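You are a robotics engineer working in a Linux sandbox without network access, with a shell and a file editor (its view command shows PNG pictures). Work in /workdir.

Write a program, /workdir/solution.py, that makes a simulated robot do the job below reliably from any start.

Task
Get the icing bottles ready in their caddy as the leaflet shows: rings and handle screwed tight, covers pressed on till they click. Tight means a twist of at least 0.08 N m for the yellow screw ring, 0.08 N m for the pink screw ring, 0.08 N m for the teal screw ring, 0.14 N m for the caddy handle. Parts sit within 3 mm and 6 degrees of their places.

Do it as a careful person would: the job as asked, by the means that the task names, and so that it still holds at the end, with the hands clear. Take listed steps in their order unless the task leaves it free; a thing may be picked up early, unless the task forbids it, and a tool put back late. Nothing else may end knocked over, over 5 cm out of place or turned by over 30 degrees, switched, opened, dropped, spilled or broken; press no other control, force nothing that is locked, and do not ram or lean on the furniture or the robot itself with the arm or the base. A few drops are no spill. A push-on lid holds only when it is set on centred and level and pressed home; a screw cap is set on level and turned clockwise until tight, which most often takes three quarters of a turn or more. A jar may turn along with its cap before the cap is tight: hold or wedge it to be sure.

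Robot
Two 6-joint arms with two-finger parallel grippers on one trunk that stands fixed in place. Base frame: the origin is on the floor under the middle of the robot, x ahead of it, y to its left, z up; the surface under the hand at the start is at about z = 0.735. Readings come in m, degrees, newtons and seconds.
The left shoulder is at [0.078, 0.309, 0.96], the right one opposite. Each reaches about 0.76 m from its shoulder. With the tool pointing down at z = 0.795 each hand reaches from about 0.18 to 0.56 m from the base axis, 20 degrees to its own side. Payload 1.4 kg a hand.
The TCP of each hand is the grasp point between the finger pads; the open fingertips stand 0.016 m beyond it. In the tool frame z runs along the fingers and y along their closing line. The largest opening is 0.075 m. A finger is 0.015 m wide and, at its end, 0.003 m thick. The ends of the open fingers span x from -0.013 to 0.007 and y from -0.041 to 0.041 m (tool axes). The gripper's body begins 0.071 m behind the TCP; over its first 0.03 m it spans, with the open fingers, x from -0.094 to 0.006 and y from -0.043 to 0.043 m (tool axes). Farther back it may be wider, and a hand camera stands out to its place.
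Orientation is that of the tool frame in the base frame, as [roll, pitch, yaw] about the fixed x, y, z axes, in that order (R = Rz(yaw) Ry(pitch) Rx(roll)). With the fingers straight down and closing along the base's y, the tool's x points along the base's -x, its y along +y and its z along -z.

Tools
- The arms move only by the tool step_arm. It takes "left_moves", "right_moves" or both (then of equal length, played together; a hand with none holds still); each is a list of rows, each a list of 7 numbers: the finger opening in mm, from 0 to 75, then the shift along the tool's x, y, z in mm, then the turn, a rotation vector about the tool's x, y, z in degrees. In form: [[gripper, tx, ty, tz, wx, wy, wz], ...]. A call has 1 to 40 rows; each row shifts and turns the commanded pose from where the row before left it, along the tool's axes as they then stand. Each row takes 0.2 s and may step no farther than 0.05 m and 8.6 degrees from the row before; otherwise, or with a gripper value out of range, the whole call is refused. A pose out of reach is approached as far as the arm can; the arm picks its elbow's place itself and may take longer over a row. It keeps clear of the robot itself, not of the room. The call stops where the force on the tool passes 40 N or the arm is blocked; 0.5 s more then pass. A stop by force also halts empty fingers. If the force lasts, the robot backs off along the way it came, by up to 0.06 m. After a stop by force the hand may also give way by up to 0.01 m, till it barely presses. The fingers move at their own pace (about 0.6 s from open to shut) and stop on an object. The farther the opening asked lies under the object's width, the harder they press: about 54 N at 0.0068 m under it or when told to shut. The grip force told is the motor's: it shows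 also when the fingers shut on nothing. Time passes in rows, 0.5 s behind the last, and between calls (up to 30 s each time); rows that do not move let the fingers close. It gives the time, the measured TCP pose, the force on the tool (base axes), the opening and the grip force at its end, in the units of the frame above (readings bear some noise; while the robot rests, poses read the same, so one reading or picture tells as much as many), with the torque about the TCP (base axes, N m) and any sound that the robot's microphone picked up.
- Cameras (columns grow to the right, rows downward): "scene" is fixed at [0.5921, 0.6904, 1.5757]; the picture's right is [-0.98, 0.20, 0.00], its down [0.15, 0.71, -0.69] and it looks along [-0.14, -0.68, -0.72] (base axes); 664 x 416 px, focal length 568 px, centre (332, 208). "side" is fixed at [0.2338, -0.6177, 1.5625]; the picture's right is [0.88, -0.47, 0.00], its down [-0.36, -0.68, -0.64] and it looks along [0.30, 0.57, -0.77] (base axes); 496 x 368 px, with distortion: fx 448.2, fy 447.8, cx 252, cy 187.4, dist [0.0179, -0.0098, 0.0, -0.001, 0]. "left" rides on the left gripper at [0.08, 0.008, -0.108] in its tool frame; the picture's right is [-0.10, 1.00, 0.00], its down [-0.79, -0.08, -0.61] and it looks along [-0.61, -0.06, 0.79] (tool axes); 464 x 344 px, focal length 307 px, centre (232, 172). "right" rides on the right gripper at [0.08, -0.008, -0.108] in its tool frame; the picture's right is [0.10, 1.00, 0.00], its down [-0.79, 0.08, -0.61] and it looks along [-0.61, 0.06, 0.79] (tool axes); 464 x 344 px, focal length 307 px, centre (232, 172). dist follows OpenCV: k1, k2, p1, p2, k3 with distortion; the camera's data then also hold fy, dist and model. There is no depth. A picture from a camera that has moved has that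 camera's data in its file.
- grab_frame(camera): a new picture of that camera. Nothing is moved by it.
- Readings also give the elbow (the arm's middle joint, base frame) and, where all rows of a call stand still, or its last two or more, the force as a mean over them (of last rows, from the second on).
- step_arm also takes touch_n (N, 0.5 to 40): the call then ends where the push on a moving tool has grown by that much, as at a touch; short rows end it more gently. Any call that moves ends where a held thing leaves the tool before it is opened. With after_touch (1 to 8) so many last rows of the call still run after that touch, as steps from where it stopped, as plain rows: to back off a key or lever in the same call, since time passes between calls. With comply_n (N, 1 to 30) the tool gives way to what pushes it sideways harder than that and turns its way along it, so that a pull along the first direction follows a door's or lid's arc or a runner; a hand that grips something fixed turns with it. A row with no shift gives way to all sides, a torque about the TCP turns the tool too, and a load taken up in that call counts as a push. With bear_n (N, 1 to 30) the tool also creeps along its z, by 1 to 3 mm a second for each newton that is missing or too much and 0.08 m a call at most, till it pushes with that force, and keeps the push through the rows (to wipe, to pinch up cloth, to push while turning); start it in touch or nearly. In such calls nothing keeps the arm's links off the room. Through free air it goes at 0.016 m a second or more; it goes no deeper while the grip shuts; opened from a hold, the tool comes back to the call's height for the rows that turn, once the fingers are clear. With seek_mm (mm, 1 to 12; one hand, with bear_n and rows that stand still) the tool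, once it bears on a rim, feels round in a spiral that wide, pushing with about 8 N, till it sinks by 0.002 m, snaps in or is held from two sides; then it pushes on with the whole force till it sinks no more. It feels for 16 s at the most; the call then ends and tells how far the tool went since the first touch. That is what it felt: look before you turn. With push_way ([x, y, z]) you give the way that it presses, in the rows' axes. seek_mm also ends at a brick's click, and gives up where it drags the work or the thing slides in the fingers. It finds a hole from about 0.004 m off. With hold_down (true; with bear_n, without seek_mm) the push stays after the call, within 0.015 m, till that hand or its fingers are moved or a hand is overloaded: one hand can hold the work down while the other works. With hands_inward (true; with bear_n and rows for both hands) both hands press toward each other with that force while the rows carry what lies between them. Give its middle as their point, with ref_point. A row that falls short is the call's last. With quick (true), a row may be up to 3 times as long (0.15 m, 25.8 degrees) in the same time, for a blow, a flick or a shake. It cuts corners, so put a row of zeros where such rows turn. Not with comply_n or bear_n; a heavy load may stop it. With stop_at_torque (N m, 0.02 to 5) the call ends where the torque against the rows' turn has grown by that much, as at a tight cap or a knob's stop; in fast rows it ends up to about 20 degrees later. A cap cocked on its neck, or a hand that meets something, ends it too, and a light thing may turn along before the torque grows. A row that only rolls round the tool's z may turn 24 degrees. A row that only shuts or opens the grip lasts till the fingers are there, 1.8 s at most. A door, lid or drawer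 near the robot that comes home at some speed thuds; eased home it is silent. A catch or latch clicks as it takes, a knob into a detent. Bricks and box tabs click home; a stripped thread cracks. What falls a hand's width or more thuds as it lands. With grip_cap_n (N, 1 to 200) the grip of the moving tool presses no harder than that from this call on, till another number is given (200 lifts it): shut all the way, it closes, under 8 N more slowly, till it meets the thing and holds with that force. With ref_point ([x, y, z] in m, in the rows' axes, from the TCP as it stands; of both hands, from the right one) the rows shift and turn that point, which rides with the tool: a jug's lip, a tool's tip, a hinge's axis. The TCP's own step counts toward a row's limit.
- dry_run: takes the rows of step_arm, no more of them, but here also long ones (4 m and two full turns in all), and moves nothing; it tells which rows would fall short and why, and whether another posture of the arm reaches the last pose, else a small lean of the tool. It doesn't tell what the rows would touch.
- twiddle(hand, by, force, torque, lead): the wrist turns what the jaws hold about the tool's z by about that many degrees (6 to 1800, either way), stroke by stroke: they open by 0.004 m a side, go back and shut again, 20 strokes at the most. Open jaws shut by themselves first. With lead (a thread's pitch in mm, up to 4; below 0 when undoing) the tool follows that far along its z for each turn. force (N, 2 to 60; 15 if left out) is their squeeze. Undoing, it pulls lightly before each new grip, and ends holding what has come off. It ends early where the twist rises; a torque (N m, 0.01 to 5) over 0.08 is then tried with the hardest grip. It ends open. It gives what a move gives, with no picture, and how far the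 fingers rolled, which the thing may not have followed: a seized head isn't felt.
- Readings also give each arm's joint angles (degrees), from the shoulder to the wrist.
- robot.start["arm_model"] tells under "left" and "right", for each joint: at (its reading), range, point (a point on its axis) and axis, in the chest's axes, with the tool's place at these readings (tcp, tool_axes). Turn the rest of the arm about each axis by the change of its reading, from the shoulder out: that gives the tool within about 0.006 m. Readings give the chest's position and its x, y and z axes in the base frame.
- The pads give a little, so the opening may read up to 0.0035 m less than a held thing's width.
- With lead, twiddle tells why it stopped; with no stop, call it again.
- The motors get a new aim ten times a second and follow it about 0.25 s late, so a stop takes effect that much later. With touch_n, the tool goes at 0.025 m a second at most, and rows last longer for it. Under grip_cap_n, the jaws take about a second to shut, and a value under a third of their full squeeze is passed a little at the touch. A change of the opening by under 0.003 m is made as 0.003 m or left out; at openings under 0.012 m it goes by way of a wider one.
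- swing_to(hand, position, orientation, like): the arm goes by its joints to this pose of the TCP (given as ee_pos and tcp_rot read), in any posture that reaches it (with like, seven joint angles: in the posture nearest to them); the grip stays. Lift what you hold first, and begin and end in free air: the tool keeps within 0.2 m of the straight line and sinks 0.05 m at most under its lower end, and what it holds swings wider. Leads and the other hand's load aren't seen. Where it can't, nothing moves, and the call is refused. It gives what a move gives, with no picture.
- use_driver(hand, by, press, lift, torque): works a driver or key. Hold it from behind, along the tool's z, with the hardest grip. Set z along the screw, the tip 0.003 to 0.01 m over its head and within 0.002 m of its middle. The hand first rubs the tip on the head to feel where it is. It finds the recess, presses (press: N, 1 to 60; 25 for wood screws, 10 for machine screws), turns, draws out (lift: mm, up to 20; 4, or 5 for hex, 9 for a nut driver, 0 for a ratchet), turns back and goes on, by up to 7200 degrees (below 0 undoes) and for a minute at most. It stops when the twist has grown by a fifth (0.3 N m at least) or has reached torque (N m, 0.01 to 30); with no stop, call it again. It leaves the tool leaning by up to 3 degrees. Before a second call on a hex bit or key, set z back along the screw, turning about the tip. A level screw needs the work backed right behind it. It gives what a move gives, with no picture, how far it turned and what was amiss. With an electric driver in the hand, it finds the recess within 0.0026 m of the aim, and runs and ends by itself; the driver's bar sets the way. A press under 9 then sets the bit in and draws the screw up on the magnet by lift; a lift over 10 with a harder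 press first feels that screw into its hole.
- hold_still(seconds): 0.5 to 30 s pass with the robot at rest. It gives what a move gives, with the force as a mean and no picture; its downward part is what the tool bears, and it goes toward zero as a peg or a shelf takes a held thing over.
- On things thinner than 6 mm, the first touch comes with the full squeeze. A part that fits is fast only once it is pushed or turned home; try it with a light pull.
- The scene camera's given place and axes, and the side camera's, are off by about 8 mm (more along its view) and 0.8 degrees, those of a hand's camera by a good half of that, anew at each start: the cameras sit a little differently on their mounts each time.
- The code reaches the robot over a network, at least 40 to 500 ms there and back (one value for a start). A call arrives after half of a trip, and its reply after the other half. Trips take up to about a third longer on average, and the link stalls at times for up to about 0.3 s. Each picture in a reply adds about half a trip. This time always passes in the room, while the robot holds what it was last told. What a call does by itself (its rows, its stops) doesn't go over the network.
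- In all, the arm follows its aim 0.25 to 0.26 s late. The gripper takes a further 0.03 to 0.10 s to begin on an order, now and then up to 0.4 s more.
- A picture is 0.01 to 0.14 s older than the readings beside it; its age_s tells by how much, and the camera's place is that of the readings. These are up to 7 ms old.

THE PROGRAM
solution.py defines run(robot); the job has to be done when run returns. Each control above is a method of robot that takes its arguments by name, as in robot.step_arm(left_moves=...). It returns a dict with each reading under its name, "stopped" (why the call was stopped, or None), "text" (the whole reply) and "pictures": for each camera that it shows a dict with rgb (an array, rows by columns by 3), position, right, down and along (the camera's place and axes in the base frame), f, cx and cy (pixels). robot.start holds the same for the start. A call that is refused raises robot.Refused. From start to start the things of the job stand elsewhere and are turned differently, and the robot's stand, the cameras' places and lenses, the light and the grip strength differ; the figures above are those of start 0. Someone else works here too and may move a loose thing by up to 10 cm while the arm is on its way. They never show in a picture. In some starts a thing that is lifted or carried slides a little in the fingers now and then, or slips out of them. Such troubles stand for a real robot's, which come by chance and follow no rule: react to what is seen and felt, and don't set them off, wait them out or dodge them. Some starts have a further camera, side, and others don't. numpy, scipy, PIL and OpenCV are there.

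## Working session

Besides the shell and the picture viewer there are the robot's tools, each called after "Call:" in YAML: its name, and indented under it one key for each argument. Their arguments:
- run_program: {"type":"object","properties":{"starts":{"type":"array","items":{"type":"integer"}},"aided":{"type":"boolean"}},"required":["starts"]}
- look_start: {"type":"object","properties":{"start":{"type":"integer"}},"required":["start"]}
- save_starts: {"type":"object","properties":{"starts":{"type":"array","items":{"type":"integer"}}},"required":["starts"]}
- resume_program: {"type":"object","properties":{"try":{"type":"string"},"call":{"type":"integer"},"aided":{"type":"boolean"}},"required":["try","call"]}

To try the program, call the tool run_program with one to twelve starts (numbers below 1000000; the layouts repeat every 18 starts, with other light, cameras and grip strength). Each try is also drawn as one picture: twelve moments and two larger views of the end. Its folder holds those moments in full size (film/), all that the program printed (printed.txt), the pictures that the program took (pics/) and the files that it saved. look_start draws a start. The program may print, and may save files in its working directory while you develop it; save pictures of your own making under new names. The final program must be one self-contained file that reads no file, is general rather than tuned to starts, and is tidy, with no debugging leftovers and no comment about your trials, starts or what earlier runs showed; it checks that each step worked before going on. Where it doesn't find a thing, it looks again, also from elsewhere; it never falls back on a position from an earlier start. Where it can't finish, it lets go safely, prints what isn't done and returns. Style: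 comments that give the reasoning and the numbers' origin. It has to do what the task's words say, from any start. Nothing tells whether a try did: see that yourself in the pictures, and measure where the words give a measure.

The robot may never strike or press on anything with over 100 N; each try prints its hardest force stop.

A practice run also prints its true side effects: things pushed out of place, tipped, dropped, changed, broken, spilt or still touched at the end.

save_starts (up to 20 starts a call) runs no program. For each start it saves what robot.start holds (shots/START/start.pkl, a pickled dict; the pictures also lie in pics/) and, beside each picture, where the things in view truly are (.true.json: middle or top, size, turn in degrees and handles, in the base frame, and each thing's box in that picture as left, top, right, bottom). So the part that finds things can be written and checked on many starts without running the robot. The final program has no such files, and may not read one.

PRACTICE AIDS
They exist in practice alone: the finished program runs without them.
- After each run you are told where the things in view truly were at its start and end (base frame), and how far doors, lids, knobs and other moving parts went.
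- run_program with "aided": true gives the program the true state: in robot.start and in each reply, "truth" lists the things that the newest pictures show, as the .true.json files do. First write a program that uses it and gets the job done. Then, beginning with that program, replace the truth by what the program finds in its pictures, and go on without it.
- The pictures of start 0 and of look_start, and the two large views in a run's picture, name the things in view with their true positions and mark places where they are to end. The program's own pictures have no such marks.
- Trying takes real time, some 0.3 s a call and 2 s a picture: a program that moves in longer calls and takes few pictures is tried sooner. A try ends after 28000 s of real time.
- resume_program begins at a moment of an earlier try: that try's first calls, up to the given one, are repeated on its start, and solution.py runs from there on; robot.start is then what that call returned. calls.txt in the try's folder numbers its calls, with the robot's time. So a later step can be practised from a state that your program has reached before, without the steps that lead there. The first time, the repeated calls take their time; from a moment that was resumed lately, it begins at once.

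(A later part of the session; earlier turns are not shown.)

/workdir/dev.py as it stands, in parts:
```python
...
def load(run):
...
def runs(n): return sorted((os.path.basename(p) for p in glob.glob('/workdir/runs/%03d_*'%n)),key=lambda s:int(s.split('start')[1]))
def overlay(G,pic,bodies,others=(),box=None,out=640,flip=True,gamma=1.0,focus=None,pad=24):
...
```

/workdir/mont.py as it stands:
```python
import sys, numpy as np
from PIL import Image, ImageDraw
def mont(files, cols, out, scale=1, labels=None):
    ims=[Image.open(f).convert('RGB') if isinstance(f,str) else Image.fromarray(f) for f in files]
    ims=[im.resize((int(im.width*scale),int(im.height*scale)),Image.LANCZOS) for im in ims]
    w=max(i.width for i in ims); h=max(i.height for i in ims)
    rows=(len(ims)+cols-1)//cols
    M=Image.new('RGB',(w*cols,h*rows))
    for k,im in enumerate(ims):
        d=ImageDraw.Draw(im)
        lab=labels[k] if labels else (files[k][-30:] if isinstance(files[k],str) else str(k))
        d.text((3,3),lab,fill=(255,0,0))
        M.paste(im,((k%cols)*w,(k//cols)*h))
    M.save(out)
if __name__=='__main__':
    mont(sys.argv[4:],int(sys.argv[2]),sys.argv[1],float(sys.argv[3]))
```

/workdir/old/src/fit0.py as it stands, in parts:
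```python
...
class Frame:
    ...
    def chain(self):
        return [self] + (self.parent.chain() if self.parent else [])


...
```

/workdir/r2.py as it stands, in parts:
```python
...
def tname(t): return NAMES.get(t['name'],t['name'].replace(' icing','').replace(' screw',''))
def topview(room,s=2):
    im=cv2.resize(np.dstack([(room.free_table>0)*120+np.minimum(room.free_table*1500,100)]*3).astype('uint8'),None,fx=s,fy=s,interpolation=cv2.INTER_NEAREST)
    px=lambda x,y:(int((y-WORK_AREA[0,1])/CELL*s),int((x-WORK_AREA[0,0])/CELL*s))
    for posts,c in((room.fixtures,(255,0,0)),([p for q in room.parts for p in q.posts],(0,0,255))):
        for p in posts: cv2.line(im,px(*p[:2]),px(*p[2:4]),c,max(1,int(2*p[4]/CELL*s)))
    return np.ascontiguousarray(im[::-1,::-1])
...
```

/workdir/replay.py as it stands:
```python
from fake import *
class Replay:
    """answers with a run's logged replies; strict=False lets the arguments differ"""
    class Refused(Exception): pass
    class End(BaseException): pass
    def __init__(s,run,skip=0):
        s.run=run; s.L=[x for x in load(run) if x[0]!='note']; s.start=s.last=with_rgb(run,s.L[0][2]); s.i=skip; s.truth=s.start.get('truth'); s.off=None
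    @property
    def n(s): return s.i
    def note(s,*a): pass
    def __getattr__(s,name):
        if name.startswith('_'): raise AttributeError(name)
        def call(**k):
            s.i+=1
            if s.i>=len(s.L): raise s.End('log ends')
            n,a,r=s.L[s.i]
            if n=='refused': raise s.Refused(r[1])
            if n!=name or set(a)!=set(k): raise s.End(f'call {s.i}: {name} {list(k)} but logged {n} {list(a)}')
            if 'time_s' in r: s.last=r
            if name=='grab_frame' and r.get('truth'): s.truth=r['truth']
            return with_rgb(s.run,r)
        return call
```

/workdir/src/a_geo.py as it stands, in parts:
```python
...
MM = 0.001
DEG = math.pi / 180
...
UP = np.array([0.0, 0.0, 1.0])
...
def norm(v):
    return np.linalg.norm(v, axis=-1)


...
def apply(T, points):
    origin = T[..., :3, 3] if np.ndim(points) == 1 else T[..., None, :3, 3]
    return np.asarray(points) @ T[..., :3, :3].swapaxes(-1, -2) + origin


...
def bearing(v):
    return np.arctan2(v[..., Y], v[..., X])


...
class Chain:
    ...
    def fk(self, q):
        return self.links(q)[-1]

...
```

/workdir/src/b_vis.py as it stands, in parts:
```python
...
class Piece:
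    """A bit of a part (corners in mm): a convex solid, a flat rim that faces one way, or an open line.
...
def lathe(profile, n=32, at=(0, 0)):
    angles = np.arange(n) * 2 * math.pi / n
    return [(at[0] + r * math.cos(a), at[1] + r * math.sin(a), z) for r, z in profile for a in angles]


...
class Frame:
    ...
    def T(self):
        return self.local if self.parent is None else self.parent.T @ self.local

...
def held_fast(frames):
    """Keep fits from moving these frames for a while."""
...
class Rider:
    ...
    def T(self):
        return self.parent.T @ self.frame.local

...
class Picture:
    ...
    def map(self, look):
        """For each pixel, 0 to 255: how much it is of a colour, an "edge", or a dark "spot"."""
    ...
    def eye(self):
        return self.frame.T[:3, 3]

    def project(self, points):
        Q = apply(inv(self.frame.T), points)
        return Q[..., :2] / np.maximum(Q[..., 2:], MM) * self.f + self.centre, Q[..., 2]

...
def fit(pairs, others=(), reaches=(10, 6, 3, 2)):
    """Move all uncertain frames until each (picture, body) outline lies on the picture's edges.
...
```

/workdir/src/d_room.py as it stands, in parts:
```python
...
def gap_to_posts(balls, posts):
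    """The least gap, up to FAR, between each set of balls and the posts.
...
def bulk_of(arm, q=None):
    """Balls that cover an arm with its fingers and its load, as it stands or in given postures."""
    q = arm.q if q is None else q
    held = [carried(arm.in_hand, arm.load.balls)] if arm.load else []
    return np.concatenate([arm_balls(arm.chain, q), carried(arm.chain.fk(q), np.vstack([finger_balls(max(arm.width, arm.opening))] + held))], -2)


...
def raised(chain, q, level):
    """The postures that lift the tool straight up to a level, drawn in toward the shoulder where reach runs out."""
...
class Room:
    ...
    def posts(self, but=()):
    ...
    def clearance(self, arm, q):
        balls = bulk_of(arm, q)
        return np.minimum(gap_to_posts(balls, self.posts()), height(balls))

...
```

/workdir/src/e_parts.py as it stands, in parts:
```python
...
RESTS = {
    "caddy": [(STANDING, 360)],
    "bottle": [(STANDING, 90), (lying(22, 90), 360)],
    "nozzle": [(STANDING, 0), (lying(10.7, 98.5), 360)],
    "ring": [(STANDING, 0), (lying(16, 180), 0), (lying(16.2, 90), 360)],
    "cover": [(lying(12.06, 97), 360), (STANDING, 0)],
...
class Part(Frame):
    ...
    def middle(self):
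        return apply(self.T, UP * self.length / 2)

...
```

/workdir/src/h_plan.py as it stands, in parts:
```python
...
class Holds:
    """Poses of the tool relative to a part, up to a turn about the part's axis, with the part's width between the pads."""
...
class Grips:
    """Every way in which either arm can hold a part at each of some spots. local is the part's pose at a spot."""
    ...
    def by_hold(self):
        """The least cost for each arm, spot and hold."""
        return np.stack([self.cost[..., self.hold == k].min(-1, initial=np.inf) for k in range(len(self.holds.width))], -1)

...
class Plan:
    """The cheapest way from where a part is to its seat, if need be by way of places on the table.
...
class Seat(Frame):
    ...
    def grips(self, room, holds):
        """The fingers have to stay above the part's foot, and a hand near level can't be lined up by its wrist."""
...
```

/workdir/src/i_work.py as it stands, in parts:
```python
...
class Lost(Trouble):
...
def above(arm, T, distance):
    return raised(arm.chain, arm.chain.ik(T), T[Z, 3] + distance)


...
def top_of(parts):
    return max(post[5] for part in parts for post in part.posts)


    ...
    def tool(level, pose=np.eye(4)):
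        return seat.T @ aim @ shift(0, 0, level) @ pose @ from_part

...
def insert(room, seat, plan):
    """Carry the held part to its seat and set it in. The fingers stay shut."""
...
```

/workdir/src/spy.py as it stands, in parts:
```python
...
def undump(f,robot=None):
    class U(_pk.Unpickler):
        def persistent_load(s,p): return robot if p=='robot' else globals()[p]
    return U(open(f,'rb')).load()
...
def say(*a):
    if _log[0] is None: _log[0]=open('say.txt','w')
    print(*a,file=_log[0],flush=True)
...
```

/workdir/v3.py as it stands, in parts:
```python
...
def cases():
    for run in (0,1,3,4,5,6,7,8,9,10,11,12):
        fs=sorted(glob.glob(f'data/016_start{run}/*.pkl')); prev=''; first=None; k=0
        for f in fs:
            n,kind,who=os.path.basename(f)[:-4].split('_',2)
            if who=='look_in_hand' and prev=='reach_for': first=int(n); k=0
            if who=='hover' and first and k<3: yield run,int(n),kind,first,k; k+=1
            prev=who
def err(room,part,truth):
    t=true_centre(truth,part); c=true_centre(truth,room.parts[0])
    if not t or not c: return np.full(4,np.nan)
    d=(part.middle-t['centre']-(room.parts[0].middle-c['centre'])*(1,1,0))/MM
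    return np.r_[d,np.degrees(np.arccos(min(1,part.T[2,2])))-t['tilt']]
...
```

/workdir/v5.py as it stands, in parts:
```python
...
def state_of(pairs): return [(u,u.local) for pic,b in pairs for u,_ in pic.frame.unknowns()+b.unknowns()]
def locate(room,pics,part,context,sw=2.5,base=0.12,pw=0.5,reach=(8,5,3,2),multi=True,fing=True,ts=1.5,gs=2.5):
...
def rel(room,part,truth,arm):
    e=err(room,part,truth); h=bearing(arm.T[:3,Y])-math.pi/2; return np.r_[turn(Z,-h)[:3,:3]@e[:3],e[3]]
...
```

```bash
cd /workdir; cat > v8.py <<'E'
from v5 import *
C={(r,n):f for r,n,k,f,_ in cases()}; ims=[];lab=[]
for a in sys.argv[1:]:
    run,n=map(int,a.split(':')); g=sit(run,C[run,n])[2][0].parent.local
    room,pics,parts,reaches,truth=sit(run,n); part=parts[0]; arm=[a for a in room.arms if a.load][0]
    part.parent.local=g; r=locate(room,pics,part,parts[1:]); e=rel(room,part,truth,arm)
    for pic in pics:
        own=pic.frame.parent is arm.tool
        z,w={'handle':((0.145,0.055) if own else (0.005,0.06)),'brush':((0.075,0.09) if own else (0.05,0.14))}[part.kind]
        p=apply(part.T,UP*z); c=pic.project(p)[0]; w=w*pic.f/norm(pic.eye-p)
        ims.append(overlay(G,pic,parts[:2],room.parts+[x.tool for x in room.arms],(c[0]-w/2,c[1]-w/2,w,w),380,gamma=0.7)); lab.append('%s %s'%(a,e))
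mont(ims,4,'tmp/a.png',1,lab)
E
python3 v8.py 4:1038 8:899 10:866 11:962 3:840 6:835
```

```text
(no output)
```

View /workdir/tmp/a.png

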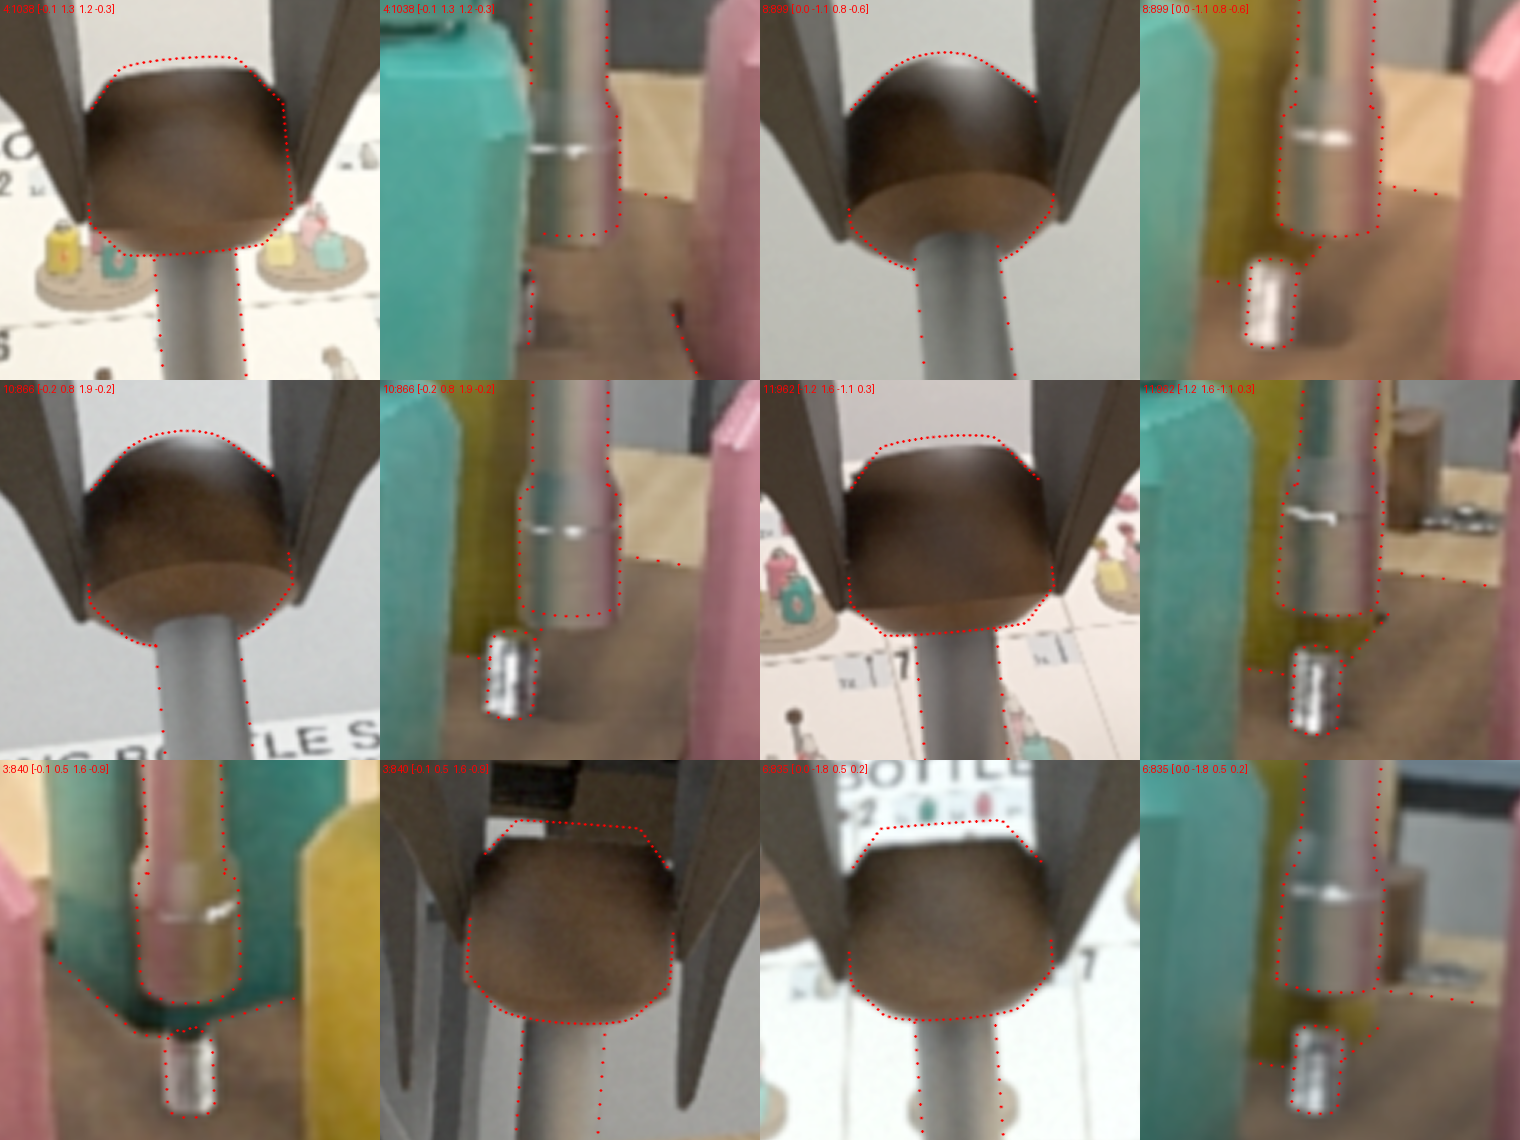

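```bash
cd /workdir; cat > v9.py <<'E'
from v5 import *
kind=sys.argv[1]
def shape(p):
    if kind=='handle':
        return [Piece(lathe([(p[0],0),(p[0],p[1]),(p[3],p[2])],16),'any'),Piece(lathe([(p[3],5),(p[3],150)],16),'any'),Piece(lathe([(p[4],p[5]),(p[6],p[7]),(p[6],p[8]),(p[9],163)],20),'brown')]
    return [Piece(lathe([(p[0],0),(p[1],p[2])],16),'any'),Piece(lathe([(p[3],p[2]-1),(p[3],p[4])],16),'any'),Piece(lathe([(p[5],p[4]-1),(p[6],p[7]),(p[8],p[9]),(p[10],p[11])],16),'any')]
p=np.array({'handle':[7.9,19.5,22.5,5.87,10.3,138.6,14.6,143.4,157.3,8.8],'brush':[5.8,5.8,67,5.5,86,4.6,5.5,94,4,104,1.8,111]}[kind])
C=[]
for run,n,k,first,i in cases():
    if k!=kind or i>1: continue
    g=sit(run,first)[2][0].parent.local
    room,pics,parts,reaches,truth=sit(run,n); part=parts[0]; part.shape=shape(p); part.parent.local=g; locate(room,pics,part,parts[1:]); C.append((room,pics,part,truth))
def score(p,keep=False):
    tot=0; E=[]
    for room,pics,part,truth in C:
        part.shape=shape(p); own=[(q,part) for q in pics]; st=state_of(own)
        with held_fast([q.frame.parent for q in pics]+[a.tool for a in room.arms]): S=np.concatenate(fit(own,room.parts+[a.tool for a in room.arms],(2,)))
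        tot+=(S-0.12).sum(); E.append(err(room,part,truth)[2]+0*(part.length))
        if not keep:
            for u,l in st: u.local=l
    return tot/len(C),np.nanmean(E)
best=score(p,True)[0]
for step in (1.0,0.5,0.3):
    for i in range(len(p)):
        for sgn in (1,-1):
            moved=False
            while True:
                q=p.copy(); q[i]+=sgn*step*(0.4 if p[i]<15 else 1.5); s=score(q)[0]
                if s<=best: break
                p,best,moved=q,s,True
            if moved: break
    best,e=score(p,True); print(step,p.round(2).tolist(),'%.1f zerr %.1f'%(best,e))
print([t['size'] for t in C[0][3] if kind in t['name']])
E
python3 v9.py handle > tmp/o1 & python3 v9.py brush > tmp/o2; wait; cat tmp/o1 tmp/o2
```

```text
1.0 [7.9, 21.0, 24.0, 5.87, 9.9, 138.6, 16.5, 143.4, 158.8, 10.8] 92.4 zerr -0.2
0.5 [8.1, 19.5, 24.75, 5.87, 9.3, 138.6, 15.75, 143.4, 157.3, 11.0] 98.7 zerr -0.4
0.3 [7.98, 19.5, 24.75, 5.99, 9.18, 138.6, 15.75, 143.4, 156.85, 11.12] 103.3 zerr -0.4
[[0.03, 0.03, 0.163]]
1.0 [5.8, 5.8, 67.0, 5.5, 87.5, 4.6, 5.5, 94.0, 3.6, 105.5, 1.4, 111.0] 44.3 zerr -0.2
0.5 [5.8, 5.8, 67.0, 5.5, 87.5, 4.8, 5.5, 95.5, 3.4, 105.5, 1.4, 108.75] 45.8 zerr -0.2
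0.3 [5.8, 5.68, 67.45, 5.74, 87.5, 4.8, 5.62, 95.05, 3.16, 105.05, 1.28, 108.75] 47.3 zerr -0.2
[[0.012, 0.012, 0.112]]
```

```bash
cd /workdir; cat > h6.py <<'E'
from dev import *
for run in runs(int(sys.argv[1])):
    L=[x for x in load(run) if x[0] not in('note','refused')]; shut={}
    for i,(n,k,r) in enumerate(L):
        for h in('left','right'):
            if k.get('grip_cap_n') and h+'_moves' in k and h not in shut: shut[h]=(i,r['time_s'],np.array(r[h+'_ee_pos']))
            if h+'_moves' in k and k[h+'_moves'][0][0]>0: shut.pop(h,None)
        st=r.get('stopped')
        if st:
            h='left' if 'left_moves' in k or k.get('hand')=='left' else 'right'
            print(run[4:],i,h,str(st)[:60],'|',r.get('heard'),'| t %.0f'%r['time_s'],'rows',len(k.get(h+'_moves',[])),'at',np.array(r[h+'_ee_pos']).round(2),('gripped %d calls %.0f s ago at %s'%(i-shut[h][0],r['time_s']-shut[h][1],shut[h][2].round(2))) if h in shut else '')
E
python3 h6.py 16 | cut -c1-220 | head -40
```

```text
start0 241 left stopped in row 6 (left hand): the held thing left the tool;  | None | t 434 rows 10 at [0.46 0.19 0.95] gripped 5 calls 12 s ago at [0.45 0.19 0.8 ]
start0 361 right stopped in row 2 (right hand): the held thing left the tool; | None | t 661 rows 3 at [ 0.72 -0.29  0.77] gripped 0 calls 0 s ago at [ 0.72 -0.29  0.77]
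start0 855 right stopped in row 4 (right hand): the held thing left the tool; | thud, thud | t 1898 rows 32 at [ 0.36 -0.24  0.93] gripped 5 calls 12 s ago at [ 0.42 -0.24  0.75]
start3 780 right stopped in row 8 (right hand): the arm was blocked; the comm | snap | t 2009 rows 19 at [0.38 0.06 0.87] gripped 19 calls 44 s ago at [ 0.36 -0.18  0.76]
start9 892 left stopped in row 13 (left hand): the arm was blocked; the comm | None | t 1928 rows 25 at [0.54 0.08 0.86] gripped 28 calls 55 s ago at [0.29 0.15 0.75]
start9 913 left stopped in row 12 (left hand): the arm was blocked (hand on  | None | t 1976 rows 25 at [0.53 0.08 0.86] gripped 7 calls 21 s ago at [0.54 0.08 0.87]
start9 960 left stopped in row 12 (left hand): the arm was blocked (hand on  | None | t 2063 rows 25 at [0.54 0.08 0.86] gripped 7 calls 21 s ago at [0.54 0.08 0.87]
start9 978 left stopped in row 13 (left hand): the arm was blocked (hand on  | None | t 2098 rows 23 at [0.54 0.08 0.86] gripped 5 calls 14 s ago at [0.54 0.08 0.87]
start11 134 left stopped in row 6 (left hand): the held thing left the tool;  | None | t 296 rows 40 at [0.34 0.13 0.88] gripped 4 calls 9 s ago at [0.32 0.15 0.8 ]
```

```bash
cd /workdir; awk '/== step 3/,/== step 4/' runs/016_start0/say.txt | cut -c1-170 | head -48; echo; grep -n -B3 -A1 "blocked" runs/016_start9/say.txt | cut -c1-260 | head -24
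```

```text
== step 3 nozzle t 550 call 305
pick nozzle right lean 36 cost 1.9 rest None
   fit@308 noz 0.38(137) fix [-0.1  0.1  0.2] | err [-1.0 -0.5 -0.2] y56 t0 foot 0
   fit@310 noz 0.43(141) fix [-0.1  0.0  0.3] | err [-1.4 -1.2 -0.2] y56 t0 foot 0
  at [-0.8 -3.7 -0.3] [-4.5 -1.0  1.1]
  grip width 17.5 of 17.9 force 26.0
   fit@318 noz 0.48(125) fix [-0.1  0.0  0.3] | err [-3.1 -1.0 -0.7] y56 t1 foot 50
  in hand [ 3.6 -0.1 -0.7 -0.6  0.5  0.4] width 17.5 0.46
  lead 0 [1.2 inf]
  watch d 0.30 angle 99 elev 16 free 20 cost 4.3 1
   fit@327 noz 0.24(23)/0.44(126) cad 0.47(89)/0.00(0) bot 0.40(119)/0.34(142) fix [-0.9 -0.4 -0.1] [-0.9 -0.2  0.1] | err [-2.6 -1.7  0.0] y98 t11 foot 126
  over [ 4.7  2.4 18.0  0.3 -0.3 -0.3] grip [-0.2 -0.0  0.2 -0.3 -0.1  0.2]
   fit@330 noz 0.07(23)/0.46(124) cad 0.50(88)/0.60(3) bot 0.41(119)/0.33(152) fix [-0.8 -0.5 -0.2] [-1.6 -0.1  0.2] | err [-2.3 -1.0  0.7] y98 t11 foot 117
  over [ 3.1  1.9  8.7  0.3 -1.5  0.1] grip [-0.1 -0.0  0.0 -0.2 -1.0  0.1]
   fit@333 noz 0.19(23)/0.44(124) cad 0.49(88)/0.34(3) bot 0.40(119)/0.34(148) fix [-0.7 -0.7 -0.2] [-2.7 -0.1  0.3] | err [-1.4 -0.4 -0.2] y98 t10 foot 116
  over [ 2.4  1.4  7.0  0.4 -0.4  0.4] grip [-0.2  0.0  0.3 -0.2 -0.3  0.1]
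  dropped True [ 0.2 -0.3 -0.4 -0.2  0.3 -0.0] [-0.8 -0.6  0.2] [-0.8  0.1  1.1] y99 t8 foot 107
  slid [ 3.2  1.7  2.5 -0.4 -0.0  0.1] [-1.6 -1.5 -0.9] [-0.1  0.9  0.8] y99 t3 foot 102
  entered [ 2.0  1.6  1.4  0.1 -0.3  0.3] [-0.9 -1.7 -0.4] [-0.9  0.9  0.7] y99 t2 foot 102
   fit@342 noz 0.27(23)/0.49(125) cad 0.47(88)/0.56(10) bot 0.44(100)/0.39(135) fix [-0.4 -0.8 -0.2] [-2.7 -0.6  0.0] | err [-1.2  0.2  0.7] y99 t2 foot 102
  seen [-0.3  0.3  1.1  0.1  0.1 -0.4]
  watch d 0.30 angle 92 elev 17 free 24 cost 3.1 0
   fit@346 noz 0.33(54)/0.40(136) cad 0.49(88)/0.72(5) bot 0.46(98)/0.35(68) fix [-0.2 -0.8 -0.1] [-3.1 -1.1  0.6] | err [-0.9  1.0 -0.1] y99 t0 foot 102
  final [-0.2  0.2  0.3 -0.3  0.7  0.0] 0.37 [-0.9  1.0 -0.1] y99 t0 foot 102
== step 4 nozzle t 625 call 346

382-   press 22 [ 0.2  0.0 -0.1] [0.0 0.1 0.1] [-1.1 -2.7  1.0] y0 t0 foot 107 None None
383-   press 26 [0.3 0.2 0.1] [0.1 0.1 0.1] [-1.1 -2.7  1.0] y1 t0 foot 107 None None
384-   press 30 [ 0.2  0.2 -0.5] [0.1 0.1 0.1] [-1.1 -2.7  1.0] y1 t0 foot 107 None None
385:   press 34 [-1.4  1.0 -3.1] [0.6 0.2 0.1] [ 0.9 -2.7  1.0] y0 t0 foot 107 None stopped in row 13 (left hand): the arm was blocked; the commanded pose is now the measured one
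386-  regrip left lean 25 angle 5 cost 30.5
--
391-   press 22 [-1.2  0.1 -0.5] [-0.1  0.2 -0.1] [-6.9  1.5 -0.5] y5 t6 foot 107 None None
392-   press 26 [-2.5  0.6  0.6] [ 0.1  0.6 -0.1] [-5.9  1.5  0.5] y6 t1 foot 108 None None
393-   press 30 [-3.0  1.1 -1.0] [ 0.1  0.8 -0.1] [-4.9  0.5  0.5] y6 t1 foot 107 None None
394:   press 34 [-3.4  1.3 -1.3] [ 0.1  0.9 -0.0] [-4.9  0.5  0.5] y6 t1 foot 107 None stopped in row 12 (left hand): the arm was blocked (hand on something outside); the commanded pose is now the measured one
395-TROUBLE the cover did not click [None, None] [-2.9 -0.5  0.5] y3 t0 foot 107
--
413-   press 22 [-0.8  0.4 -0.8] [0.0 0.1 0.0] [-1.0 -1.0 -0.4] y9 t1 foot 109 None None
414-   press 26 [-0.6  0.9 -1.2] [-0.1 -0.1  0.1] [-1.0 -1.0 -1.4] y9 t1 foot 109 None None
415-   press 30 [-0.3  0.7 -1.0] [-0.1 -0.2  0.1] [-2.0 -1.0 -0.4] y9 t1 foot 109 None None
416:   press 34 [-1.3  1.2 -2.6] [-0.2 -0.3  0.0] [-1.0 -1.0 -0.4] y9 t1 foot 109 None stopped in row 12 (left hand): the arm was blocked (hand on something outside); the commanded pose is now the measured one
417-TROUBLE the cover did not click [None, None] [-1.0 -0.0  0.6] y8 t0 foot 107
--
422-  grip width 23.5 of 24.3 force 46.7
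423-   press 22 [-0.8  0.1 -0.2] [-0.0  0.2 -0.0] [-0.3  1.0 -0.7] y9 t0 foot 108 None None
424-   press 26 [-0.9  0.0 -0.5] [-0.0  0.2 -0.0] [-0.3  1.0  0.3] y9 t0 foot 108 None None
425:   press 30 [-1.5  0.2 -2.7] [-0.0  0.3 -0.0] [-0.3  1.0  0.3] y9 t0 foot 108 None stopped in row 13 (left hand): the arm was blocked (hand on something outside); the commanded pose is now the measured one
426-TROUBLE the cover did not click [None, None] [-0.3  1.0  0.3] y8 t0 foot 107
```

```bash
cd /workdir; awk '/== step 4/,/== step 5/' runs/016_start0/say.txt | cut -c1-200 | head -24
```

```text
== step 4 nozzle t 625 call 346
pick nozzle right lean 44 cost 2.9 rest None
   fit@351 noz 0.36(145) fix [-0.4 -0.1 -0.1] | err [-1.1 -0.6 -0.1] y48 t0 foot 0
   fit@353 noz 0.41(119) fix [-0.1 -0.1  0.2] | err [-0.9 -0.6 -0.1] y48 t0 foot 0
  at [-8.5 -7.6 -7.3] [-4.8 -1.0  1.1]
  grip width 0.0 of 17.9 force 41.1
TROUBLE the nozzle is not where it was [None, 'stopped in row 2 (right hand): the held thing left the tool; the commanded pose is now the measured one'] [ 6.1 -6.6 -2.1] y55 t15 foot -1
  find nozzle [('0.55', 0, array([ 709.4, -291.7,  751.9])), ('0.32', 1, array([ 453.0, -575.5,  743.2])), ('0.29', 1, array([ 525.8, -574.5,  743.2]))] [ 2.1 -6.6 -0.1] y54 t0 foot 0
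pick nozzle right lean 44 cost 2.9 rest None
   fit@380 noz 0.39(139) fix [-0.2  0.1  0.1] | err [-0.5 -1.1 -0.2] y54 t0 foot 0
   fit@382 noz 0.45(113) fix [-0.0  0.1  0.2] | err [-0.2 -0.9 -0.1] y54 t0 foot 0
  at [ 0.1 -0.4  2.1] [-2.0 -0.1 -0.8]
  grip width 17.5 of 17.9 force 25.5
   fit@387 noz 0.42(83) fix [-0.0  0.1  0.2] | err [ 1.4 -0.2 -0.4] y54 t5 foot 48
  in hand [-0.5  0.1 -1.3  0.1  1.8 -0.1] width 17.3 0.40
  lead 0 [1.7 0.8]
  watch d 0.30 angle 94 elev 16 free 24 cost 4.3 1
   fit@395 noz 0.31(23)/0.43(90) cad 0.43(145)/0.00(0) bot 0.40(118)/0.36(136) fix [-0.3 -0.4 -0.0] [-0.7  0.3  0.5] | err [-0.4  1.2  0.2] y104 t6 foot 127
  over [ 1.5  0.4 18.7 -0.1  4.6  0.3] grip [ 1.3 -0.0  1.2 -0.1  4.5  0.1]
   fit@398 noz 0.34(22)/0.44(90) cad 0.44(147)/0.00(0) bot 0.41(118)/0.37(143) fix [-0.4 -0.3  0.1] [-1.2  0.7  0.5] | err [0.1 0.7 0.4] y104 t10 foot 114
  over [-1.0 -0.0  7.2  0.6  1.5  0.6] grip [ 0.3  0.0 -0.2 -0.1  1.3  0.1]
   fit@401 noz 0.28(22)/0.43(90) cad 0.44(147)/0.00(0) bot 0.40(118)/0.41(142) fix [-0.4 -0.4  0.1] [-1.4  0.9  0.8] | err [-0.3  1.3  0.7] y104 t12 foot 113
  over [ 0.8 -1.2  6.2  0.3  0.4  0.0] grip [ 0.1 -0.0 -0.2 -0.1  0.2  0.1]
  dropped True [-0.2  0.4 -2.4  0.9  0.7  0.0] [ 0.1 -1.7  0.4] [0.2 0.7 1.1] y104 t11 foot 105
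```

```bash
cd /workdir; for s in 1 5 7; do ls runs/016_start$s/ck12*; awk '/== step 12/,0' runs/016_start$s/say.txt | cut -c1-200 | head -4; done; cat r2.py | head -30; cat r3.py | head -40
```

```text
runs/016_start1/ck12_777.pkl
== step 12 handle t 1696 call 777
pick handle right lean 25 cost 3.6 rest None
TROUBLE no clear way for the right arm [None, None] [-1.3  0.0 -0.2] y-8 t87 foot -7
pick handle right lean 25 cost 3.6 rest None
runs/016_start5/ck12_844.pkl
== step 12 handle t 2067 call 844
TROUBLE no way was found to take the handle to its place [None, None] [ 2.3  2.2 -0.2] y-92 t87 foot -7
TROUBLE no way was found to take the handle to its place [None, None] [ 2.3  2.2 -0.2] y-92 t87 foot -7
TROUBLE no way was found to take the handle to its place [None, None] [ 2.3  2.2 -0.2] y-92 t87 foot -7
runs/016_start7/ck12_808.pkl
== step 12 handle t 1979 call 808
TROUBLE no way was found to take the handle to its place [None, None] [-2.2  1.2 -0.1] y-47 t87 foot -7
TROUBLE no way was found to take the handle to its place [None, None] [-2.2  1.2 -0.1] y-47 t87 foot -7
TROUBLE no way was found to take the handle to its place [None, None] [-2.2  1.2 -0.1] y-47 t87 foot -7
from replay import *
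G=lib('spy'); globals().update({k:v for k,v in G.items() if not k.startswith('__') and k not in('load','runs')})
NAMES={'bottle caddy':'caddy','piping nozzle':'nozzle','nozzle cover':'cover','caddy handle':'handle','nozzle brush':'brush'}
def tname(t): return NAMES.get(t['name'],t['name'].replace(' icing','').replace(' screw',''))
def topview(room,s=2):
    im=cv2.resize(np.dstack([(room.free_table>0)*120+np.minimum(room.free_table*1500,100)]*3).astype('uint8'),None,fx=s,fy=s,interpolation=cv2.INTER_NEAREST)
    px=lambda x,y:(int((y-WORK_AREA[0,1])/CELL*s),int((x-WORK_AREA[0,0])/CELL*s))
    for posts,c in((room.fixtures,(255,0,0)),([p for q in room.parts for p in q.posts],(0,0,255))):
        for p in posts: cv2.line(im,px(*p[:2]),px(*p[2:4]),c,max(1,int(2*p[4]/CELL*s)))
    return np.ascontiguousarray(im[::-1,::-1])
if __name__=='__main__':
  ims=[]
  for run in runs(11):
    if not os.path.exists(f'runs/{run}/survey.pkl'): continue
    room,pics=undump(f'runs/{run}/survey.pkl'); tr=load(run)[0][2]['truth']
    print(run[9:],' '.join('%s%.1f'%(p.kind[0],min([norm(p.middle[:2]-t['centre'][:2])/MM for t in tr if tname(t)==p.name] or [-1])) for p in room.parts))
    map_table(room,pics); ims.append(topview(room))
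  mont(ims[:6],2,'tmp/p.png')
from r2 import *
import time
def virtual(room):
    out=[]
    for seat in seats_in_order(room.parts):
        p=seat.part; s=p.kind[:2]+':'; t=time.time()
        try:
            for k in range(4):
                P=Plan(room,p,seat); a=P.arm; lean=lambda T:np.arccos(-T[2,2])/DEG
                if k==0: s+='%.1f '%P.cost
                s+='%s%.0f'%(a.hand[0],lean(P.tool)); a.load=p; a.width=P.width; p.attach(Frame(np.eye(4),Frame(P.tool)),inv(P.tool)@p.T)
                P=Plan(room,p,seat); a.load=None; s+='>%.0f'%lean(P.tool)
                if P.rest is None: break
                s+='s%d '%P.rest; p.lay(P.tool@p.local@inv(RESTS[p.kind][P.rest][0]),P.rest)
        except Trouble as e: s+='FAIL'
        for a in room.arms: a.load=None
        p.attach(seat,np.eye(4)); out.append(s+(' (%.0fs)'%(time.time()-t) if time.time()-t>5 else ''))
    return out
if __name__=='__main__':
  for run in runs(11)[int(sys.argv[1])::2]:
    if not os.path.exists(f'runs/{run}/survey.pkl'): continue
    room,pics=undump(f'runs/{run}/survey.pkl'); map_table(room,pics)
    print(run[9:],' | '.join(virtual(room)))
```

```bash
cd /workdir; cat > k1.py <<'E'
from r2 import *
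def ck(run,i):
    room=undump(glob.glob(f'/workdir/runs/{run}/ck{i:02d}_*')[0],None); return room
if __name__=='__main__':
  ims=[]
  for s in (1,5,7,4,8,10):
    room=ck(f'016_start{s}',12); seat=room.seats[0]; part=seat.part
    holds=Holds(part); final=seat.grips(room,holds); on=final.by_hold()[:,0]
    here=Grips(room,holds,np.eye(4)[None],part.T,room.posts([part]),0.015); st=here.by_hold()[:,0]
    lean=np.degrees(np.arctan2(-holds.poses[:,0,2]*-1,-holds.poses[:,2,2])).round()
    print(s,'caddy',room.parts[0].middle[:2].round(2).tolist(),'knob',apply(part.T,UP*0.149)[:2].round(2).tolist(),'axis %.0f'%(bearing(part.T[:3,2])/DEG))
    for a in (0,1):
        print('  ','LR'[a],'seat',' '.join('%d:%.0f'%(l,c) for l,c in zip(lean,on[a]) if c<99)[:230]); print('     here',' '.join('%d:%.0f'%(l,c) for l,c in zip(lean,st[a]) if c<99)[:230])
    im=topview(room); 
    ims.append(im)
  mont(ims,3,'tmp/p.png')
E
python3 k1.py
```

```text
1 caddy [0.44, 0.04] knob [0.34, 0.21] axis 172
   L seat 0:2 4:1 8:1 12:0 16:0 20:0 24:0 28:1 32:1 36:1 40:1 44:1 48:1 52:1 56:2 60:2 64:2 68:2 72:3 76:3 80:3 84:4 88:5
     here -124:2 -120:1 -116:1 -112:1 -108:0 -104:0 -100:0 -96:0 -92:0 -88:0 -84:0 -80:0 -76:0 -72:0 -68:0 -64:1 -60:1 -56:1 -52:1 -48:2 -44:3 -40:3 -36:4
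   R seat 16:2 20:1 24:1 28:1 32:1 36:1 40:1 44:1 48:1 52:1 56:2 60:2 64:2 68:2 72:3 76:3 80:3 84:4 88:4 92:5
     here -68:2 -64:2 -60:2 -56:2 -52:2 -48:2 -44:3 -40:3 -36:4 60:3 64:1 68:1 72:1 76:1 80:1 84:1 88:2
5 caddy [0.52, 0.12] knob [0.66, 0.2] axis 90
   L seat 16:1 20:1 24:1 28:1 32:1 36:1 40:1 44:1 48:1 52:1 56:2 60:2 64:2 68:2 72:3 76:3 80:3 84:4 88:4 92:6
     here 
   R seat 44:2 48:2 52:2 56:2 60:2 64:2 68:2 72:3 76:3 80:3 84:4 88:4 92:4
     here 
7 caddy [0.44, -0.07] knob [0.3, 0.16] axis 133
   L seat 24:1 28:1 32:1 36:1 40:1 44:1 48:1 52:1 56:2 60:2 64:2 68:2 72:3 76:3 80:3 84:4 88:4 92:5
     here 
   R seat -8:2 -4:1 0:1 4:1 8:0 12:0 16:0 20:0 24:0 28:1 32:1 36:1 40:1 44:1 48:1 52:1 56:2 60:2 64:2 68:2 72:3 76:3 80:3 84:4 88:5
     here 
4 caddy [0.59, -0.0] knob [0.53, 0.15] axis -165
   L seat 44:2 48:1 52:2 56:2 60:2 64:2 68:2 72:3 76:3 80:3 84:4 88:4 92:4
     here -92:2 -88:1 -84:1 -80:0 -76:0 -72:0 -68:0 -64:0 -60:1 -56:1 -52:1 -48:1 -44:1 -40:1 -36:2
   R seat 44:2 48:2 52:2 56:2 60:2 64:2 68:2 72:3 76:3 80:3 84:4 88:4 92:4
     here -48:2 -44:2 -40:2 -36:2
8 caddy [0.52, 0.09] knob [0.28, 0.07] axis -148
   L seat 16:1 20:1 24:1 28:1 32:1 36:1 40:1 44:1 48:1 52:1 56:2 60:2 64:2 68:2 72:3 76:3 80:3 84:4 88:4
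     here -124:2 -120:1 -116:1 -112:1 -108:0 -104:0 -100:0 -96:0 -92:0 -88:0 -84:1 -80:1 -76:1 -72:3 76:5 80:2 84:1 88:1 92:1 96:1 100:0 104:1 108:1 112:1 116:1 120:2 124:3 128:4
   R seat 40:2 44:1 48:1 52:2 56:2 60:2 64:2 68:2 72:3 76:3 80:3 84:4 88:4 92:5
     here -104:1 -100:1 -96:0 -92:0 -88:0 -84:1 -80:1 -76:1 -72:3
10 caddy [0.51, 0.05] knob [0.32, -0.04] axis -101
   L seat 20:1 24:1 28:1 32:1 36:1 40:1 44:1 48:1 52:1 56:2 60:2 64:2 68:2 72:3 76:3 80:3 84:4 88:4 92:5
     here 68:2 72:1 76:1 80:1 84:0 88:0 92:0 96:0 100:0 104:0 108:0 112:0 116:1 120:1 124:1 128:1 132:1 136:2
   R seat 32:1 36:1 40:1 44:1 48:1 52:2 56:2 60:2 64:2 68:2 72:3 76:3 80:3 84:4 88:4 92:5
     here -124:4 -120:2 -116:1 -112:1 -108:0 -104:0 -100:0 -96:0 -92:0 -88:0 -84:0 -80:0 -76:0 -72:0 -68:0 -64:0 -60:1 -56:1 -52:1 -48:1 -44:1 -40:2 -36:2
```

View /workdir/tmp/p.png

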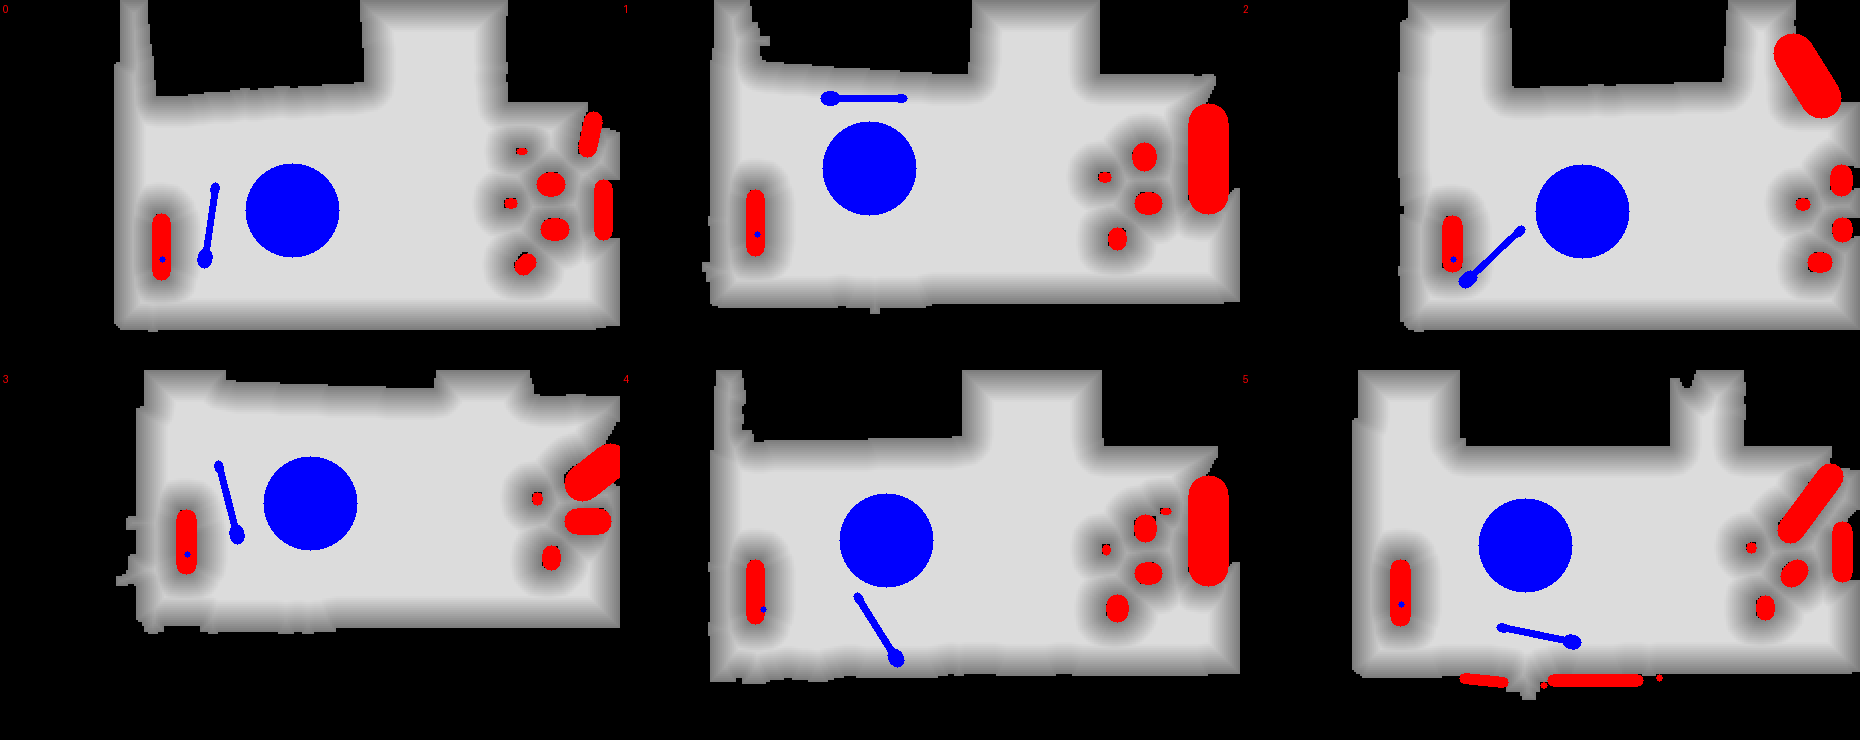

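```bash
cd /workdir; ls shots | tr '\n' ' '; cat > k2.py <<'E'
from r2 import *
import json
for s in range(18):
    T={}
    for f in glob.glob(f'shots/{s}/**/*.true.json',recursive=True):
        d=json.load(open(f)); d=d['things'] if isinstance(d,dict) and 'things' in d else d
        for t in d: T[t['name'],tuple(t.get('centre') or t.get('top'))]=t
    o=[]
    for t in T.values():
        if tname(t).split()[-1] not in RESTS or 'centre' not in t: continue
        c=np.array(t['centre']); r=[norm(c[:2]-(0.06,y)) for y in(0.3,-0.3)]; k=int(np.argmin(r)); b=bearing(c[:2]-(0.06,(0.3,-0.3)[k]))/DEG
        if min(r)>(0.5 if tname(t) in('cover','handle') else 0.62): o.append('%s(%.2f,%.2f)r%.3f%s'%(tname(t)[:8],c[0],c[1],min(r),' y%d b%d'%(t['yaw'],b) if tname(t) in('cover','handle') else ''))
    print(s,len(T),' '.join(o))
E
python3 k2.py
```

```text
0 1 10 11 12 13 14 15 16 17 2 3 4 5 6 7 8 9 0 16 pink bot(0.64,0.08)r0.621 nozzle(0.71,-0.30)r0.652
1 16 
2 16 teal rin(0.73,-0.21)r0.679 cover(0.72,0.05)r0.711 y-112 b-20 handle(0.62,0.32)r0.566 y41 b2
3 16 cover(0.61,-0.08)r0.591 y-95 b21 handle(0.60,0.20)r0.553 y119 b-10
4 16 teal bot(0.75,-0.15)r0.705 cover(0.67,-0.13)r0.631 y179 b15 cover(0.58,-0.35)r0.521 y-4 b-5 handle(0.60,0.16)r0.554 y15 b-14
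5 16 yellow r(0.66,-0.14)r0.622 handle(0.66,0.13)r0.625 y-92 b-15
6 16 cover(0.62,0.09)r0.601 y123 b-20 handle(0.66,0.20)r0.610 y-58 b-9
7 16 cover(0.62,-0.14)r0.585 y-5 b15
8 16 cover(0.57,-0.18)r0.526 y-65 b12
9 16 nozzle(0.68,-0.07)r0.666 teal bot(0.68,0.03)r0.676 cover(0.56,-0.08)r0.545 y173 b23 handle(0.68,0.26)r0.616 y82 b-3
10 16 pink rin(0.65,-0.02)r0.648 cover(0.54,-0.09)r0.521 y4 b24
11 16 
12 16 teal bot(0.63,0.03)r0.629 cover(0.54,-0.04)r0.546 y-110 b28
13 16 handle(0.65,0.31)r0.590 y7 b1
14 16 nozzle(0.70,0.17)r0.652 cover(0.67,-0.14)r0.630 y-164 b14
15 16 pink bot(0.67,0.10)r0.641 yellow r(0.63,-0.01)r0.637 cover(0.64,-0.09)r0.618 y160 b19
16 16 nozzle(0.67,-0.16)r0.628 nozzle(0.69,0.09)r0.668 handle(0.65,0.28)r0.593 y-51 b-2
17 16 yellow b(0.69,0.17)r0.648 cover(0.56,-0.22)r0.510 y156 b8
```

```bash
cd /workdir; for s in 0 1 3 4 5 6 7 8 9 10 11 12; do echo "$s: $(awk '/== step/{st=$3} /^  find/{printf "[%s]%s%s ", st, $2,($2~/pink|teal|yellow/?$3:"")}' runs/016_start$s/say.txt)"; done; python3 - <<'E'
import sys; sys.path.insert(0,'/workdir')
from k1 import *
room=ck('016_start1',12); seat=room.seats[0]; part=seat.part
P=Plan(room,part,seat); arm=P.arm; arm.opening=P.width+0.014
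path=above(arm,P.tool,top_of([part])-P.tool[2,3]+0.03); print(np.degrees(path[-1]),room.clearance(arm,path)/MM)
up=raised(arm.chain,path[-1],1.2); print(room.clearance(arm,up)/MM, up[-1]/DEG, arm.chain.fk(up[-1])[:3,3])
b=bulk_of(arm,up[-1]); 
for p in room.posts(): 
    g=gap_to_posts(b[:,None],[p]); 
    if g.min()<0.02: print(np.round(p,2).tolist(),g.argmin(),g.min()/MM)
E
```

```text
0: [0]pinkbottle [2]tealbottle [4]nozzle [10]cover [10]cover [10]cover 
1: 
3: [12]handle [13]brush [13]brush [13]brush [13]brush 
4: 
5: 
6: [13]brush [13]brush [13]brush [13]brush 
7: 
8: [3]nozzle [5]nozzle 
9: [8]tealring 
10: 
11: [0]pinkbottle [0]pinkbottle [7]yellowring 
12: [0]tealbottle [5]nozzle 
[  71.6   69.2   47.3   49.4  110.7 -101.4] [ 3.0  5.5  5.5  5.8 11.9]
[ 11.9  14.3  13.5  12.8  12.0  11.3  10.6  10.0   9.4   8.9   8.6   7.6   6.4   4.7   3.5   1.9   0.4  -1.5  -2.9  -4.6  -6.1  -7.8  -9.3 -10.8 -12.5 -13.5 -13.7 -13.0 -16.9 -19.9 -20.4] [ 74.9  25.3  55.8  85.9 111.5 -98.0] [0.3 0.1 1.1]
[0.0, -0.05, 0.0, 0.05, 0.1, 2.0] 1 -20.395825910537653
```

```bash
cd /workdir; python3 - <<'E'
import re,glob,collections
D=collections.defaultdict(list)
for f in sorted(glob.glob('runs/016_*/say.txt')):
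    for l in open(f):
        if l.startswith('== step'): kind=l.split(' t ')[0].split()[-1]
        if l.startswith('  final'):
            v=[float(x) for x in l.split('[')[1].split(']')[0].split()]; s=float(l.split(']')[1].split()[0]); D[kind].append((s,v,f[14:-8]))
import numpy as np
for k,v in D.items():
    a=np.array([x[1] for x in v]); print(k,len(v),'support',sorted(x[0] for x in v)[:8],'med',np.median([x[0] for x in v]),'xy',np.sort(np.hypot(a[:,0],a[:,1]))[-3:].round(1),'z',np.sort(a[:,2])[[0,-2,-1]],'tilt',np.sort(np.hypot(a[:,3],a[:,4]))[-3:].round(1))
E
grep -h "final" runs/016_start9/say.txt | head -5; grep -h "grip width" runs/016_start{3,4,6}/say.txt | grep "of 29\|of 11\|of 10" | head
```

```text
bottle 36 support [0.28, 0.34, 0.35, 0.36, 0.36, 0.38, 0.38, 0.38] med 0.43 xy [1.6 1.6 1.7] z [-0.4  1.2  1.2] tilt [0.6 0.8 0.9]
nozzle 36 support [0.1, 0.33, 0.33, 0.35, 0.36, 0.37, 0.38, 0.38] med 0.42 xy [0.8 0.9 1.2] z [-0.7  1.5  1.6] tilt [1.3 2.  2. ]
ring 36 support [0.21, 0.22, 0.22, 0.22, 0.23, 0.26, 0.26, 0.27] med 0.29 xy [0.8 1.  1.1] z [-0.7  0.8  0.9] tilt [1.8 2.2 2.5]
cover 30 support [0.29, 0.33, 0.39, 0.4, 0.43, 0.43, 0.44, 0.44] med 0.49 xy [1.1 1.2 1.8] z [-1.5  0.3  0.4] tilt [1.4 1.5 1.8]
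handle 2 support [0.37, 0.45] med 0.41000000000000003 xy [0.1 0.1] z [1.7 1.7 2.5] tilt [0.1 0.2]
brush 8 support [0.28, 0.31, 0.32, 0.32, 0.32, 0.32, 0.33, 0.35] med 0.32 xy [1.  1.1 1.5] z [4.1 4.7 4.9] tilt [0.9 0.9 1. ]
  final [ 0.3  0.6  0.7  0.1  0.4 -0.1] 0.36 [-0.3 -0.1  0.2] y-180 t0 foot 8
  final [-0.3  0.4  0.7 -0.1  0.1  0.8] 0.48 [ 0.8 -0.1  0.1] y-90 t0 foot 8
  final [ 0.2  0.9  0.2  0.8 -0.3 -0.7] 0.38 [ 0.3 -0.6 -0.3] y-1 t0 foot 8
  final [ 0.8  0.9  0.9  1.1  0.5 -0.0] 0.10 [-136.3  155.3  103.5] y57 t0 foot 0
  final [ 0.2 -0.3  1.3 -1.0 -0.1 -0.0] 0.41 [1.8 0.3 1.6] y153 t0 foot 102
  grip width 28.6 of 29.2 force 53.2
  grip width 28.8 of 29.2 force 52.2
  grip width 11.2 of 10.7 force 26.7
  grip width 10.9 of 10.7 force 27.1
  grip width 10.9 of 10.7 force 27.1
  grip width 10.8 of 10.7 force 26.7
  grip width 28.9 of 29.2 force 46.4
  grip width 28.7 of 29.2 force 45.5
  grip width 0.0 of 29.2 force 32.8
  grip width 28.8 of 29.2 force 45.3
```

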